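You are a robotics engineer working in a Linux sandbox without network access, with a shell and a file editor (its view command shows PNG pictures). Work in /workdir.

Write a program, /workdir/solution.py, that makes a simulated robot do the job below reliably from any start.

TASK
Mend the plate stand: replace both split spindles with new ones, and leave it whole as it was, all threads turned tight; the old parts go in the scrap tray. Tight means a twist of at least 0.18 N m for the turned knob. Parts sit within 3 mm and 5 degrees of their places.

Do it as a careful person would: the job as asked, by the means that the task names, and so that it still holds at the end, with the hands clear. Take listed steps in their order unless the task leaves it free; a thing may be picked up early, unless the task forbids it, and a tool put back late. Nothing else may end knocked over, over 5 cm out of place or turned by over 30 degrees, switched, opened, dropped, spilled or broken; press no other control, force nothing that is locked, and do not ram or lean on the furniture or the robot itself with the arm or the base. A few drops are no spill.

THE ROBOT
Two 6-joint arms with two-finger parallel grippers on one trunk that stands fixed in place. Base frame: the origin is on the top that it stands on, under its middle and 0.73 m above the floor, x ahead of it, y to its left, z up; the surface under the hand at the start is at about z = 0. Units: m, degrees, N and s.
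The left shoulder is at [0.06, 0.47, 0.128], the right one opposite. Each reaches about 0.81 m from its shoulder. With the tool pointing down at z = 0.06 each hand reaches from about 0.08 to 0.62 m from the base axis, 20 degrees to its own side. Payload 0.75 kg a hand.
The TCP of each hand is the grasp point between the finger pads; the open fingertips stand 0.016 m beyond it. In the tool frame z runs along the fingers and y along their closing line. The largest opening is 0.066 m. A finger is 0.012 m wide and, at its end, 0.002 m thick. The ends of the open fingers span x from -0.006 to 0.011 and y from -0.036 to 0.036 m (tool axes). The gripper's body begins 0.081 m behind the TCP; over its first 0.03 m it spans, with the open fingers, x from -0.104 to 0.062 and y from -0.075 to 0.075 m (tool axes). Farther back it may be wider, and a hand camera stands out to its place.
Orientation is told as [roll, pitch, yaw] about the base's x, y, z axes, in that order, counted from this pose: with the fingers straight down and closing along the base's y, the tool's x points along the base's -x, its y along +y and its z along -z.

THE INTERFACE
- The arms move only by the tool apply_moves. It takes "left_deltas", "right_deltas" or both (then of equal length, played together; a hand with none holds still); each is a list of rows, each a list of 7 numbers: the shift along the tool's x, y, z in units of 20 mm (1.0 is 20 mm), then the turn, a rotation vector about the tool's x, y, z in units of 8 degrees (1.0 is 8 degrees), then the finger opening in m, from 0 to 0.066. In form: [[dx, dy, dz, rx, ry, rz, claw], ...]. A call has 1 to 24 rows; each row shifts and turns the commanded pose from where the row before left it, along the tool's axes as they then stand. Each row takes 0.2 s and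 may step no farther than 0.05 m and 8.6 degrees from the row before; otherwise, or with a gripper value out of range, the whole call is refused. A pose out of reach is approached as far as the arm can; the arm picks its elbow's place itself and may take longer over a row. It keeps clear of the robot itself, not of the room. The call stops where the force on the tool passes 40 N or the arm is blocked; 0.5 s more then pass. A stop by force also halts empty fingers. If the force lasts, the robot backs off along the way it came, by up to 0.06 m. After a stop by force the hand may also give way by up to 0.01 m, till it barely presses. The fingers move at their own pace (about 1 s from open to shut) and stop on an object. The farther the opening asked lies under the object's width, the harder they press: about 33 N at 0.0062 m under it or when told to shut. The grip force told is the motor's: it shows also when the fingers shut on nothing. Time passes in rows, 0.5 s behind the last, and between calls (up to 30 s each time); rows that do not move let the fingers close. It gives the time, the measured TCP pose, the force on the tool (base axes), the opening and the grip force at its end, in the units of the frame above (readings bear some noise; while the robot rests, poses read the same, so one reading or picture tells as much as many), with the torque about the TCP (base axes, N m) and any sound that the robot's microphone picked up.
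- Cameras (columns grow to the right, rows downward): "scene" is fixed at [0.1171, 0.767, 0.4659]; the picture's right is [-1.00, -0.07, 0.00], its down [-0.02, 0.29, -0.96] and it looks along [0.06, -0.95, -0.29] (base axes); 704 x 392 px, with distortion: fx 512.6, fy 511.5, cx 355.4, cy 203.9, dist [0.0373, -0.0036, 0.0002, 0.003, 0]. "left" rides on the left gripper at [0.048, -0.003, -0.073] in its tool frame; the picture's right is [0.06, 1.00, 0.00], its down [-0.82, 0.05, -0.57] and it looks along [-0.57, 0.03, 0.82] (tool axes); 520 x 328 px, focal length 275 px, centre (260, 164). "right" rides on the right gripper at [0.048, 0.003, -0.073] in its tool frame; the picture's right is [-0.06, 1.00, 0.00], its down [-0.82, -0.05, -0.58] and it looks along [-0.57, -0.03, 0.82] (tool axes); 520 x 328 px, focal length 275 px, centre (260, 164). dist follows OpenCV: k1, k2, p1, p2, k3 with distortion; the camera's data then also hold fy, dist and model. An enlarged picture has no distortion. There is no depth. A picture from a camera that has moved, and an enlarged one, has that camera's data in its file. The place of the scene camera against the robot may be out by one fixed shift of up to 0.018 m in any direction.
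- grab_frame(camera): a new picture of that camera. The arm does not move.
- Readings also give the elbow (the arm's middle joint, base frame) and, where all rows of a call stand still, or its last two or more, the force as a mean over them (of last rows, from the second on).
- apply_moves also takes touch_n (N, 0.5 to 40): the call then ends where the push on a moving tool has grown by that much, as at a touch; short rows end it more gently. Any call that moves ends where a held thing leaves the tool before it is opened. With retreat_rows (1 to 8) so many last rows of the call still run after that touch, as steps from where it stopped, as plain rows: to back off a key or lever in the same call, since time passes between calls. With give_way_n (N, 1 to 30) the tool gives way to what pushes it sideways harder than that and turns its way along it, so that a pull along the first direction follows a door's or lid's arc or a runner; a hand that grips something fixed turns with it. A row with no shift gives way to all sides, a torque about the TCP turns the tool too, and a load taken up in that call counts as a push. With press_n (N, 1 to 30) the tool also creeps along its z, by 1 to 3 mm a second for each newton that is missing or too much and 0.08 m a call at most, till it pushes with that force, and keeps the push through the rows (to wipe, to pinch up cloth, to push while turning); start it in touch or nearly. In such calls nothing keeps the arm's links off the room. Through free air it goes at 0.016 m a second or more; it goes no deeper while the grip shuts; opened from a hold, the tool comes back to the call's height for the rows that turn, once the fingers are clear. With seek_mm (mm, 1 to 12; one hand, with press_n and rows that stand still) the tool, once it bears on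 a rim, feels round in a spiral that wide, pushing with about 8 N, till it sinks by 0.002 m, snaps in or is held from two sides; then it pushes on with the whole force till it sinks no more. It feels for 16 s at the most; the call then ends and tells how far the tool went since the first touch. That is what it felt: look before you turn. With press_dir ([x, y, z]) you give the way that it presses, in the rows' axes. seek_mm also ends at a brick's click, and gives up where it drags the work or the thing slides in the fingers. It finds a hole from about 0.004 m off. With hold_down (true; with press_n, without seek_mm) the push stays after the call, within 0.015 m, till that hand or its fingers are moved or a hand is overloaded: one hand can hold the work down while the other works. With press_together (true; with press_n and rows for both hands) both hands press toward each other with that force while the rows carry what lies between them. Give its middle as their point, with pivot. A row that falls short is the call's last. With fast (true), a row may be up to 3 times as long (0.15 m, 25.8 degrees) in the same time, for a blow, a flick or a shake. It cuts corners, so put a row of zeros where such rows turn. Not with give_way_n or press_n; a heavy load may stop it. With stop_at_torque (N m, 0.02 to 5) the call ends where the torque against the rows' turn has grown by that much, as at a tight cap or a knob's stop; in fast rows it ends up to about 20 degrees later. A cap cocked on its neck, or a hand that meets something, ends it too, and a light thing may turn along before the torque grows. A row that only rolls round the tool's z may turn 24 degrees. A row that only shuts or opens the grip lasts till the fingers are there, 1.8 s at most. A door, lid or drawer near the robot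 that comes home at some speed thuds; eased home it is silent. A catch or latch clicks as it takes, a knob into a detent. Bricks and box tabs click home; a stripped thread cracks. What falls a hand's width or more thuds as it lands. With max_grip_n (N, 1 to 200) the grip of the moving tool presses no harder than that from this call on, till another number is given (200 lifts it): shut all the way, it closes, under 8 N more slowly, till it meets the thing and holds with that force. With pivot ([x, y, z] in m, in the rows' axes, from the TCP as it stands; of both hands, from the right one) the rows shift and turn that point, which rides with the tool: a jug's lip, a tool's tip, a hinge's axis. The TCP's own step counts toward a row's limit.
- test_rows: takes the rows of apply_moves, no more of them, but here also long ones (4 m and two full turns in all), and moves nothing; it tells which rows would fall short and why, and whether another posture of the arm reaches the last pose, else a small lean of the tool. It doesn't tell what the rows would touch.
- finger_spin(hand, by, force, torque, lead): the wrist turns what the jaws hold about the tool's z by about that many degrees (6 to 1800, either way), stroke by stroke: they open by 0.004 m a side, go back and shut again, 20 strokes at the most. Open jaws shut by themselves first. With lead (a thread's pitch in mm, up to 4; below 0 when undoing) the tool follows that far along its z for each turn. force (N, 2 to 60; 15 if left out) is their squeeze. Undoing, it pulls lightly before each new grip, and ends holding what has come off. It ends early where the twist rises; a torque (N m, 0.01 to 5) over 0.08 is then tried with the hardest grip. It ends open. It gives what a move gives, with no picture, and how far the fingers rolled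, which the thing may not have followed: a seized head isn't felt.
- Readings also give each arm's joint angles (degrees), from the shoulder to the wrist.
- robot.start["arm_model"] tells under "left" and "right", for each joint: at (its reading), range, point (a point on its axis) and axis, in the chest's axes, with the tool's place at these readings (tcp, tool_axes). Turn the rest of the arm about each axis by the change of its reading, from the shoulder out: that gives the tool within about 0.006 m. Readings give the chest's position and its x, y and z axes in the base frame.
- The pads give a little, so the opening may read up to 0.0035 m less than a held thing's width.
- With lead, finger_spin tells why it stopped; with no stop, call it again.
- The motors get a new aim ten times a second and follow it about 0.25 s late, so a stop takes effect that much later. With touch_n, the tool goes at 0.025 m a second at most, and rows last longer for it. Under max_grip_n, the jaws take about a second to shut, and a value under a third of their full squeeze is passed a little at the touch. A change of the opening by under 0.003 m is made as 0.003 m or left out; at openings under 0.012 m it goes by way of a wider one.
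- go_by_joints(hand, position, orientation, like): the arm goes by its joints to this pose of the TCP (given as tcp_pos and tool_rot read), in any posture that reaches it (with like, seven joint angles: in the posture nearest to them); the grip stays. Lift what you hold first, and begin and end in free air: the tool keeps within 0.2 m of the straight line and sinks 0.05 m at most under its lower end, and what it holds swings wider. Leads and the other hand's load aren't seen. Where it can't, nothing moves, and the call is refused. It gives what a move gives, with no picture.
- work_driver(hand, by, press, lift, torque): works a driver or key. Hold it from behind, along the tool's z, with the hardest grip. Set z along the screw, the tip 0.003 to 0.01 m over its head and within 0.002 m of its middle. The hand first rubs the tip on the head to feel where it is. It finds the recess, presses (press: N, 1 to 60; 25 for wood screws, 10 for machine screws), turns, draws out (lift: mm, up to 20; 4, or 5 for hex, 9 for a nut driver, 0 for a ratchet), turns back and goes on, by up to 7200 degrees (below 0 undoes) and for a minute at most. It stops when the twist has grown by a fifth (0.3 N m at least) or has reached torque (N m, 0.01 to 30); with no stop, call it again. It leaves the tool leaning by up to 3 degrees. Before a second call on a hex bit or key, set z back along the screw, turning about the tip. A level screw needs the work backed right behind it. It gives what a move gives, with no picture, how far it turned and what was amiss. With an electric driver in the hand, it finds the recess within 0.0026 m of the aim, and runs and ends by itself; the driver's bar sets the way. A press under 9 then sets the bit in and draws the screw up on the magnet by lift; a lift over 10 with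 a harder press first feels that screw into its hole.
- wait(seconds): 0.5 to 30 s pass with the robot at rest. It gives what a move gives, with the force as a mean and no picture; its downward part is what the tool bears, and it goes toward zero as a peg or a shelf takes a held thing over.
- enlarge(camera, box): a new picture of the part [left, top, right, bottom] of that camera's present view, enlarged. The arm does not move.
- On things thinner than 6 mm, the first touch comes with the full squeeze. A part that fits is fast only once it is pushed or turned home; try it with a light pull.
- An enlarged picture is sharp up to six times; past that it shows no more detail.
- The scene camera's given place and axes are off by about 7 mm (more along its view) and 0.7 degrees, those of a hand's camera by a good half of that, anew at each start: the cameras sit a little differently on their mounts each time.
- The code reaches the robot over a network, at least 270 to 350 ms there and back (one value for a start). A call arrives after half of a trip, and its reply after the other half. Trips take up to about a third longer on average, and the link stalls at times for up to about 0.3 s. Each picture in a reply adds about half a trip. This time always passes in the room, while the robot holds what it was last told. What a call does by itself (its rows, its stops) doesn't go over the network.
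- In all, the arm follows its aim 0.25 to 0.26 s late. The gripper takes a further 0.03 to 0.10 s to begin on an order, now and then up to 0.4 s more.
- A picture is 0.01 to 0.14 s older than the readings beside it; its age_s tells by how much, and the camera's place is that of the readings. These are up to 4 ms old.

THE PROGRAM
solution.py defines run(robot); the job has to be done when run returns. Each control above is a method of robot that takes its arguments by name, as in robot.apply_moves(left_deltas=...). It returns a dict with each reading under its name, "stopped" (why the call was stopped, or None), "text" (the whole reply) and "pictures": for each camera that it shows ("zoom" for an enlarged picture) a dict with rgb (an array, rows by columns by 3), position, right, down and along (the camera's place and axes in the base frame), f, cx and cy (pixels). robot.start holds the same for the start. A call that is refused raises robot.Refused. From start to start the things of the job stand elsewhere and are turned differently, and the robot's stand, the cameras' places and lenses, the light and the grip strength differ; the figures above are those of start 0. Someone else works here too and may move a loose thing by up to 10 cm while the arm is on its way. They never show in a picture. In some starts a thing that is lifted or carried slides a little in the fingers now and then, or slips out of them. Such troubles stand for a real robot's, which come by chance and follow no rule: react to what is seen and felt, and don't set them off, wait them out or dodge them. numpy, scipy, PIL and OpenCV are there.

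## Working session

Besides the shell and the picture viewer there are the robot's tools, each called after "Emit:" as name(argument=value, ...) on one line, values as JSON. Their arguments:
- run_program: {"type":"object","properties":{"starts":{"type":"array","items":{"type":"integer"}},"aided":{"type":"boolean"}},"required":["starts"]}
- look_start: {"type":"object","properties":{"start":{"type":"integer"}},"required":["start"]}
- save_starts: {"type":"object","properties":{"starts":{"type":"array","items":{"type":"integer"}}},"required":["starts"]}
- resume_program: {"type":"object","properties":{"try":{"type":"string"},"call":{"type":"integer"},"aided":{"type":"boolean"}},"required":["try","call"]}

Start 0 reads:
time_s: 0.0
left_tcp_pos: [0.2604, 0.1274, 0.3276]
left_tool_rot: [1.0, 0.6, -0.2]
left_ft_force: [1.1, 0.2, 0.3]
left_ft_torque: [-0.01, 0.0, 0.03]
left_finger_gap: 0.066
left_grip_force: 0.1
left_joint angles: [59.7, 13.2, 0.0, 53.1, 0.1, 114.9, 59.5]
left_elbow: [0.1242, 0.361, 0.4071]
right_tcp_pos: [0.2625, -0.1203, 0.3279]
right_tool_rot: [-0.9, 0.6, 0.3]
right_ft_force: [0.4, 1.6, 0.5]
right_ft_torque: [0.0, 0.01, -0.01]
right_finger_gap: 0.066
right_grip_force: 0.1
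right_joint angles: [59.9, 15.0, 0.0, 50.3, 0.1, 115.8, 59.5]
right_elbow: [0.1281, -0.3528, 0.402]
chest position: [0.0, -0.0001, 0.1281]
chest axes: [[1.0, 0.0004, 0.0], [-0.0004, 1.0, 0.0], [0.0, 0.0, 1.0]]
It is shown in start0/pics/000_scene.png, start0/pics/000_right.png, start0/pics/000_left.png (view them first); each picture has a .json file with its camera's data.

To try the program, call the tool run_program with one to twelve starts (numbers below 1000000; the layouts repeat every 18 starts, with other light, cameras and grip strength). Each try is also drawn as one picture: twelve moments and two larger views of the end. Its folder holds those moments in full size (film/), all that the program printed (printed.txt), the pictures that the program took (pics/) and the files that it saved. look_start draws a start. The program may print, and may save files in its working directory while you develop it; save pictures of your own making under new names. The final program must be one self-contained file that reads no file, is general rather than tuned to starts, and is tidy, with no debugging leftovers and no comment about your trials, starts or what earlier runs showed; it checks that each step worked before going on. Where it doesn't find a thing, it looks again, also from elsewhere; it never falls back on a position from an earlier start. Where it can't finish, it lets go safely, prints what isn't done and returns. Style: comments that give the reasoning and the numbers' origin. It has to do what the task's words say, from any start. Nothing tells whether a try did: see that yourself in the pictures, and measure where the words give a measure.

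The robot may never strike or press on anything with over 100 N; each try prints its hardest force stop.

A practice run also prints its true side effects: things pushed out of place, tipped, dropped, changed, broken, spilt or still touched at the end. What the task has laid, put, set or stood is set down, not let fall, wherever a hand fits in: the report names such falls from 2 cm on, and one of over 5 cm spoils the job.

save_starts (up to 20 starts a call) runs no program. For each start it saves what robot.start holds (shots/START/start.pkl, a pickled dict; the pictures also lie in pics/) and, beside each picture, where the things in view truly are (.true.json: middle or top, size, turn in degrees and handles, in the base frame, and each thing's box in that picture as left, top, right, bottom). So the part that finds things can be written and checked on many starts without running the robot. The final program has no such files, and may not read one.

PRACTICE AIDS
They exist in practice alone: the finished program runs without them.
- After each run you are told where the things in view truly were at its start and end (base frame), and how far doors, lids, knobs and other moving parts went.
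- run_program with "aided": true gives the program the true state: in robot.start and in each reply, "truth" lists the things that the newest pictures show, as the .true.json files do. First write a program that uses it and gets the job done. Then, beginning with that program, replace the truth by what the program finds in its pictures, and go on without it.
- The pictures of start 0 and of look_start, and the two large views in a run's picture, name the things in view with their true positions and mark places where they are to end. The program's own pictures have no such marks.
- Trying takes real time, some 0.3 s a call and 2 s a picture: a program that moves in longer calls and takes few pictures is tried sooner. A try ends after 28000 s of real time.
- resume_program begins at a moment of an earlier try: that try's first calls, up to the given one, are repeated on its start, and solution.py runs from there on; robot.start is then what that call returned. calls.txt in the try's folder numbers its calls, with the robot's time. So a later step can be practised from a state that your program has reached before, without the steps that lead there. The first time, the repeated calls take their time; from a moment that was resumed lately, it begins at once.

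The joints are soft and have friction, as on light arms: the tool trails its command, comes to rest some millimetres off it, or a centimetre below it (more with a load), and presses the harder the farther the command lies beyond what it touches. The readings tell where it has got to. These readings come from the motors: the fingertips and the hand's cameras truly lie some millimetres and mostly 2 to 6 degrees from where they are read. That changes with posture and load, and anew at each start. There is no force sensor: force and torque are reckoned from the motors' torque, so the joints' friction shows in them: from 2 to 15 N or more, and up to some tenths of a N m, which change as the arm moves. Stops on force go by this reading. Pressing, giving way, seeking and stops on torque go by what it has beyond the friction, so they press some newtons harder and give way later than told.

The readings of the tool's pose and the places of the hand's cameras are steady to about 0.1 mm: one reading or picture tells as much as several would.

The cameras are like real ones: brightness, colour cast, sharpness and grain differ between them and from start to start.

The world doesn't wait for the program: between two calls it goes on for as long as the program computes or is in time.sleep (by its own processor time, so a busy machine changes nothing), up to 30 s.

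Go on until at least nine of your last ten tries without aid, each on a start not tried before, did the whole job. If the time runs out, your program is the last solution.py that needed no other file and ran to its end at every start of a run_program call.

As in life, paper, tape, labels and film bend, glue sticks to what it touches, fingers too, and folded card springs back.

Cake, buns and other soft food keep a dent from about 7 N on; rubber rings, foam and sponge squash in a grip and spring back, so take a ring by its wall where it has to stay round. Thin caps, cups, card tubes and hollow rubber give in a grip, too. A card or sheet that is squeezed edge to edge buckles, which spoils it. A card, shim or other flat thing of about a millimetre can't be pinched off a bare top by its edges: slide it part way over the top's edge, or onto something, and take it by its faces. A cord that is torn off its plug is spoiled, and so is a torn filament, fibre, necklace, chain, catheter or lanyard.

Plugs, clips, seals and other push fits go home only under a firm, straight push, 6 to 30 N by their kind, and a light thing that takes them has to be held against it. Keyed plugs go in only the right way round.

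```bash
cd /workdir; ls -laR . | head -50; cat start0/pics/*.json; nproc; free -g; python3 -V
```

```text
.:
total 16
drwxr-xr-x  4 agent agent 4096 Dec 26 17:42 .
drwxr-xr-x 22 root  root  4096 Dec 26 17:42 ..
drwxr-xr-x  2 agent agent 4096 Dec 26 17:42 pics
drwxr-xr-x  3 agent agent 4096 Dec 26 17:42 start0

./pics:
total 8
drwxr-xr-x 2 agent agent 4096 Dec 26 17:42 .
drwxr-xr-x 4 agent agent 4096 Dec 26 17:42 ..

./start0:
total 12
drwxr-xr-x 3 agent agent 4096 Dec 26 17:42 .
drwxr-xr-x 4 agent agent 4096 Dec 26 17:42 ..
drwxr-xr-x 2 agent agent 4096 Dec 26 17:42 pics

./start0/pics:
total 932
drwxr-xr-x 2 agent agent   4096 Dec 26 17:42 .
drwxr-xr-x 3 agent agent   4096 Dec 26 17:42 ..
-rw-r--r-- 1 agent agent    196 Jan  1  1970 000_left.json
-rw-r--r-- 1 agent agent 249851 Jan  1  1970 000_left.png
-rw-r--r-- 1 agent agent    199 Jan  1  1970 000_right.json
-rw-r--r-- 1 agent agent 292062 Jan  1  1970 000_right.png
-rw-r--r-- 1 agent agent    273 Jan  1  1970 000_scene.json
-rw-r--r-- 1 agent agent 386416 Jan  1  1970 000_scene.png
{"position": [0.2139, 0.124, 0.4009], "right": [-0.0576, 0.9982, 0.0177], "down": [0.8223, 0.0374, 0.5679], "along": [0.5661, 0.0473, -0.823], "f": 274.9, "cx": 260.0, "cy": 164.0, "age_s": 0.026}{"position": [0.2158, -0.1165, 0.4008], "right": [0.0529, 0.9984, -0.0169], "down": [0.8223, -0.034, 0.568], "along": [0.5666, -0.0441, -0.8229], "f": 274.9, "cx": 260.0, "cy": 164.0, "age_s": 0.016}{"position": [0.1171, 0.767, 0.4659], "right": [-0.9978, -0.0666, 0.0], "down": [-0.0194, 0.29, -0.9568], "along": [0.0637, -0.9547, -0.2907], "f": 512.6, "cx": 355.4, "cy": 203.9, "fy": 511.5, "dist": [0.0373, -0.0036, 0.0002, 0.003, 0], "model": "radial", "age_s": 0.087}2
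               total        used        free      shared  buff/cache   available
Mem:               3           0           3           0           0           3
Swap:              0           0           0
Python 3.13.15
```

View /workdir/start0/pics/000_scene.png

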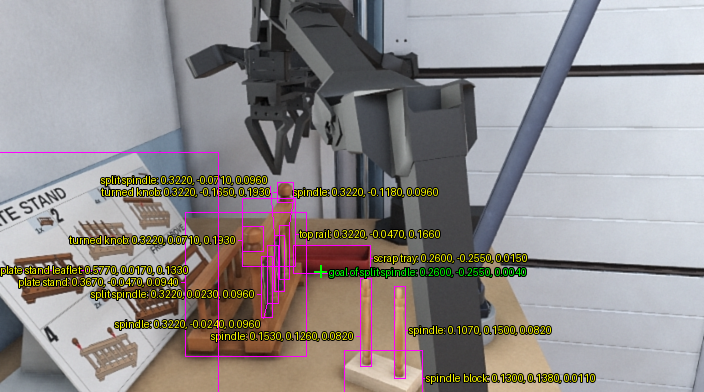

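View /workdir/start0/pics/000_right.png

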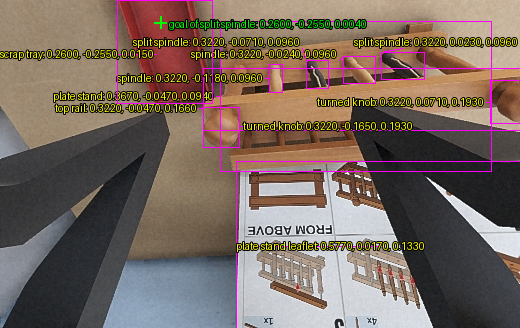

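View /workdir/start0/pics/000_left.png

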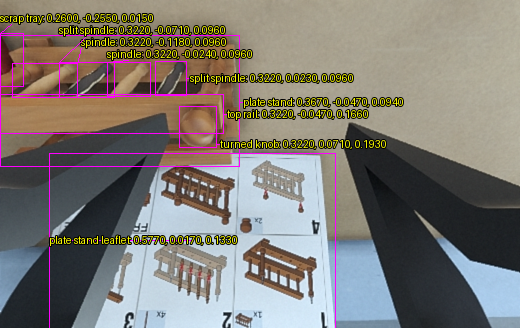

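Emit:
save_starts(starts=[0,1,2,3,4,5,6,7,8,9,10,11,12,13,14,15,16,17])

```text
shots/0: start.pkl, pics/000_scene.true.json, pics/000_right.true.json, pics/000_left.true.json
shots/1: start.pkl, pics/000_scene.true.json, pics/000_right.true.json, pics/000_left.true.json
shots/2: start.pkl, pics/000_scene.true.json, pics/000_right.true.json, pics/000_left.true.json
shots/3: start.pkl, pics/000_scene.true.json, pics/000_right.true.json, pics/000_left.true.json
shots/4: start.pkl, pics/000_scene.true.json, pics/000_right.true.json, pics/000_left.true.json
shots/5: start.pkl, pics/000_scene.true.json, pics/000_right.true.json, pics/000_left.true.json
shots/6: start.pkl, pics/000_scene.true.json, pics/000_right.true.json, pics/000_left.true.json
shots/7: start.pkl, pics/000_scene.true.json, pics/000_right.true.json, pics/000_left.true.json
shots/8: start.pkl, pics/000_scene.true.json, pics/000_right.true.json, pics/000_left.true.json
shots/9: start.pkl, pics/000_scene.true.json, pics/000_right.true.json, pics/000_left.true.json
shots/10: start.pkl, pics/000_scene.true.json, pics/000_right.true.json, pics/000_left.true.json
shots/11: start.pkl, pics/000_scene.true.json, pics/000_right.true.json, pics/000_left.true.json
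shots/12: start.pkl, pics/000_scene.true.json, pics/000_right.true.json, pics/000_left.true.json
shots/13: start.pkl, pics/000_scene.true.json, pics/000_right.true.json, pics/000_left.true.json
shots/14: start.pkl, pics/000_scene.true.json, pics/000_right.true.json, pics/000_left.true.json
shots/15: start.pkl, pics/000_scene.true.json, pics/000_right.true.json, pics/000_left.true.json
shots/16: start.pkl, pics/000_scene.true.json, pics/000_right.true.json, pics/000_left.true.json
shots/17: start.pkl, pics/000_scene.true.json, pics/000_right.true.json, pics/000_left.true.json
```

Emit:
look_start(start=1)

```text
time_s: 0.0
left_tcp_pos: [0.2769, 0.0861, 0.3273]
left_tool_rot: [1.0, 0.6, -0.2]
left_ft_force: [0.4, -0.2, -0.1]
left_ft_torque: [-0.02, 0.0, -0.02]
left_finger_gap: 0.066
left_grip_force: 0.1
left_joint angles: [60.5, 27.8, 0.0, 29.7, 0.0, 123.7, 60.3]
left_elbow: [0.155, 0.3019, 0.3662]
right_tcp_pos: [0.2698, -0.1033, 0.3276]
right_tool_rot: [-0.9, 0.6, 0.4]
right_ft_force: [0.3, 1.5, 2.0]
right_ft_torque: [-0.03, 0.03, -0.02]
right_finger_gap: 0.066
right_grip_force: 0.0
right_joint angles: [60.2, 20.4, 0.0, 42.0, 0.1, 118.7, 59.8]
right_elbow: [0.1399, -0.3309, 0.3881]
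chest position: [-0.0001, 0.0001, 0.1277]
chest axes: [[1.0, 0.0004, 0.0], [-0.0004, 1.0, 0.0], [0.0, 0.0, 1.0]]
pictures: runs/002_start1/pics/000_scene.png, runs/002_start1/pics/000_right.png, runs/002_start1/pics/000_left.png
```

```bash
cd /workdir; ls shots/0 shots/0/pics; cat shots/0/pics/000_scene.true.json; echo; python3 -c "
import pickle
d=pickle.load(open('shots/0/start.pkl','rb'))
for k,v in d.items():
    if k=='pictures':
        for c,p in v.items(): print(c,{a:(b.shape if hasattr(b,'shape') and b.size>10 else b) for a,b in p.items()})
    else: print(k,repr(v))
"; pip list 2>/dev/null
```

```text
shots/0:
pics
start.pkl

shots/0/pics:
000_left.json
000_left.png
000_left.true.json
000_right.json
000_right.png
000_right.true.json
000_scene.json
000_scene.png
000_scene.true.json
{"time_s": 0.0, "things": [{"name": "plate stand", "centre": [0.367, -0.047, 0.094], "size": [0.28, 0.15, 0.188], "yaw": -90.0, "tilt": 0, "foot_top_z": [0.0, 0.188], "box": [185, 212, 306, 356]}, {"name": "top rail", "centre": [0.322, -0.047, 0.166], "size": [0.27, 0.026, 0.02], "yaw": -90.0, "tilt": 0, "foot_top_z": [0.156, 0.176], "box": [242, 198, 295, 266]}, {"name": "spindle", "centre": [0.107, 0.15, 0.082], "size": [0.013, 0.013, 0.148], "yaw": -118.0, "tilt": 0, "foot_top_z": [0.008, 0.156], "box": [394, 286, 405, 378]}, {"name": "spindle", "centre": [0.322, -0.024, 0.096], "size": [0.013, 0.013, 0.148], "yaw": -90.0, "tilt": 0, "foot_top_z": [0.022, 0.17], "box": [267, 245, 278, 303]}, {"name": "spindle", "centre": [0.153, 0.126, 0.082], "size": [0.013, 0.013, 0.148], "yaw": -18.0, "tilt": 0, "foot_top_z": [0.008, 0.156], "box": [360, 278, 371, 366]}, {"name": "spindle", "centre": [0.322, -0.118, 0.096], "size": [0.013, 0.013, 0.148], "yaw": -90.0, "tilt": 0, "foot_top_z":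 [0.022, 0.17], "box": [279, 225, 289, 279]}, {"name": "turned knob", "centre": [0.322, 0.071, 0.193], "size": [0.029, 0.029, 0.034], "yaw": -90.0, "tilt": 0, "foot_top_z": [0.176, 0.21], "box": [242, 226, 263, 251]}, {"name": "turned knob", "centre": [0.322, -0.165, 0.193], "size": [0.029, 0.029, 0.034], "yaw": -90.0, "tilt": 0, "foot_top_z": [0.176, 0.21], "box": [277, 182, 293, 202]}, {"name": "split spindle", "centre": [0.322, 0.023, 0.096], "size": [0.013, 0.013, 0.148], "yaw": -90.0, "tilt": 0, "foot_top_z": [0.022, 0.17], "box": [261, 256, 272, 317]}, {"name": "split spindle", "centre": [0.322, -0.071, 0.096], "size": [0.013, 0.013, 0.148], "yaw": -90.0, "tilt": 0, "foot_top_z": [0.022, 0.17], "box": [274, 235, 284, 291]}, {"name": "scrap tray", "top": [0.26, -0.255, 0.004], "size": [0.079, 0.184], "yaw": -90.0}, {"name": "spindle block", "centre": [0.13, 0.138, 0.011], "size": [0.05, 0.1, 0.022], "yaw": -118.0, "tilt": 0, "foot_top_z": [0.0, 0.022], "box": [344, 350, 422, 404]}, {"name": "scrap tray", "centre": [0.26, -0.255, 0.015], "size": [0.085, 0.19, 0.03], "yaw": -90.0, "tilt": 0, "foot_top_z": [0.0, 0.03], "box": [293, 245, 370, 273]}, {"name": "plate stand leaflet", "centre": [0.577, 0.017, 0.133], "size": [0.42, 0.193, 0.265], "yaw": -93.0, "tilt": 0, "foot_top_z": [0.0, 0.265], "box": [-17, 152, 218, 411]}]}
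stopped None
text 'time_s: 0.0\nleft_tcp_pos: [0.2604, 0.1274, 0.3276]\nleft_tool_rot: [1.0, 0.6, -0.2]\nleft_ft_force: [1.1, 0.2, 0.3]\nleft_ft_torque: [-0.01, 0.0, 0.03]\nleft_finger_gap: 0.066\nleft_grip_force: 0.1\nleft_joint angles: [59.7, 13.2, 0.0, 53.1, 0.1, 114.9, 59.5]\nleft_elbow: [0.1242, 0.361, 0.4071]\nright_tcp_pos: [0.2625, -0.1203, 0.3279]\nright_tool_rot: [-0.9, 0.6, 0.3]\nright_ft_force: [0.4, 1.6, 0.5]\nright_ft_torque: [0.0, 0.01, -0.01]\nright_finger_gap: 0.066\nright_grip_force: 0.1\nright_joint angles: [59.9, 15.0, 0.0, 50.3, 0.1, 115.8, 59.5]\nright_elbow: [0.1281, -0.3528, 0.402]\nchest position: [0.0, -0.0001, 0.1281]\nchest axes: [[1.0, 0.0004, 0.0], [-0.0004, 1.0, 0.0], [0.0, 0.0, 1.0]]'
time_s 0.0
left_tcp_pos [0.2604, 0.1274, 0.3276]
left_tool_rot [1.0, 0.6, -0.2]
left_ft_force [1.1, 0.2, 0.3]
left_ft_torque [-0.01, 0.0, 0.03]
left_finger_gap 0.066
left_grip_force 0.1
left_joint angles [59.7, 13.2, 0.0, 53.1, 0.1, 114.9, 59.5]
left_elbow [0.1242, 0.361, 0.4071]
right_tcp_pos [0.2625, -0.1203, 0.3279]
right_tool_rot [-0.9, 0.6, 0.3]
right_ft_force [0.4, 1.6, 0.5]
right_ft_torque [0.0, 0.01, -0.01]
right_finger_gap 0.066
right_grip_force 0.1
right_joint angles [59.9, 15.0, 0.0, 50.3, 0.1, 115.8, 59.5]
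right_elbow [0.1281, -0.3528, 0.402]
chest position [0.0, -0.0001, 0.1281]
chest axes [[1.0, 0.0004, 0.0], [-0.0004, 1.0, 0.0], [0.0, 0.0, 1.0]]
scene {'position': array([0.1171, 0.767 , 0.4659]), 'right': array([-0.9978, -0.0666,  0.    ]), 'down': array([-0.0194,  0.29  , -0.9568]), 'along': array([ 0.0637, -0.9547, -0.2907]), 'f': 512.6, 'cx': 355.4, 'cy': 203.9, 'fy': 511.5, 'dist': array([ 0.0373, -0.0036,  0.0002,  0.003 ,  0.    ]), 'model': 'radial', 'age_s': 0.087, 'rgb': (392, 704, 3)}
right {'position': array([ 0.2158, -0.1165,  0.4008]), 'right': array([ 0.0529,  0.9984, -0.0169]), 'down': array([ 0.8223, -0.034 ,  0.568 ]), 'along': array([ 0.5666, -0.0441, -0.8229]), 'f': 274.9, 'cx': 260.0, 'cy': 164.0, 'age_s': 0.016, 'rgb': (328, 520, 3)}
left {'position': array([0.2139, 0.124 , 0.4009]), 'right': array([-0.0576,  0.9982,  0.0177]), 'down': array([0.8223, 0.0374, 0.5679]), 'along': array([ 0.5661,  0.0473, -0.823 ]), 'f': 274.9, 'cx': 260.0, 'cy': 164.0, 'age_s': 0.026, 'rgb': (328, 520, 3)}
arm_model {'left': {'at': [59.67, 13.2, 0.0, 53.07, 0.07, 114.94, 59.47], 'range': [[-175.0, 175.0], [-104.0, 70.0], [0.0, 0.0], [2.0, 178.0], [-175.0, 175.0], [-105.0, 126.0], [-175.0, 175.0]], 'point': [[0.06, 0.47, -0.048], [0.06, 0.47, 0.0], [0.06, 0.47, 0.0], [0.1239, 0.3608, 0.2785], [0.2163, 0.2028, 0.359], [0.2625, 0.1238, 0.3992], [0.2613, 0.1256, 0.2945]], 'axis': [[0.0, 0.0, -1.0], [0.8631, 0.505, 0.0], [0.0, 0.0, 0.0], [0.8631, 0.505, 0.0], [-0.4623, 0.7902, -0.4024], [0.8634, 0.5046, -0.0011], [0.0116, -0.0177, 0.9998]], 'slides': [False, False, False, False, False, False, False], 'tcp': [0.2603, 0.1273, 0.1995], 'tool_axes': [[-0.9999, 0.0031, 0.0108], [0.0033, 0.9998, 0.0176], [-0.0108, 0.0177, -0.9998]]}, 'right': {'at': [59.87, 15.03, 0.0, 50.32, 0.1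, 115.78, 59.54], 'range': [[-175.0, 175.0], [-104.0, 70.0], [0.0, 0.0], [2.0, 178.0], [-175.0, 175.0], [-105.0, 126.0], [-175.0, 175.0]], 'point': [[0.06, -0.47, -0.048], [0.06, -0.47, 0.0], [0.06, -0.47, 0.0], [0.1279, -0.353, 0.2743], [0.2192, -0.1958, 0.3578], [0.2648, -0.1172, 0.3995], [0.2636, -0.1189, 0.2947]], 'axis': [[0.0, 0.0, 1.0], [-0.8649, 0.502, 0.0], [0.0, 0.0, 0.0], [-0.8649, 0.502, 0.0], [0.4563, 0.786, 0.4171], [-0.8652, 0.5014, 0.0015], [-0.0112, -0.0163, -0.9998]], 'slides': [False, False, False, False, False, False, False], 'tcp': [0.2626, -0.1204, 0.1998], 'tool_axes': [[-0.9999, -0.0056, 0.0105], [-0.0058, 0.9999, -0.0162], [-0.0104, -0.0163, -0.9998]]}}
```

```bash
cd /workdir; python3 -c "
from PIL import Image
for part in range(2):
    W=Image.new('RGB',(704*3,392*3))
    for i in range(9):
        W.paste(Image.open(f'shots/{i+9*part}/pics/000_scene.png'),((i%3)*704,(i//3)*392))
    W.save(f'/tmp/sc{part}.png')
"
```

```text
(no output)
```

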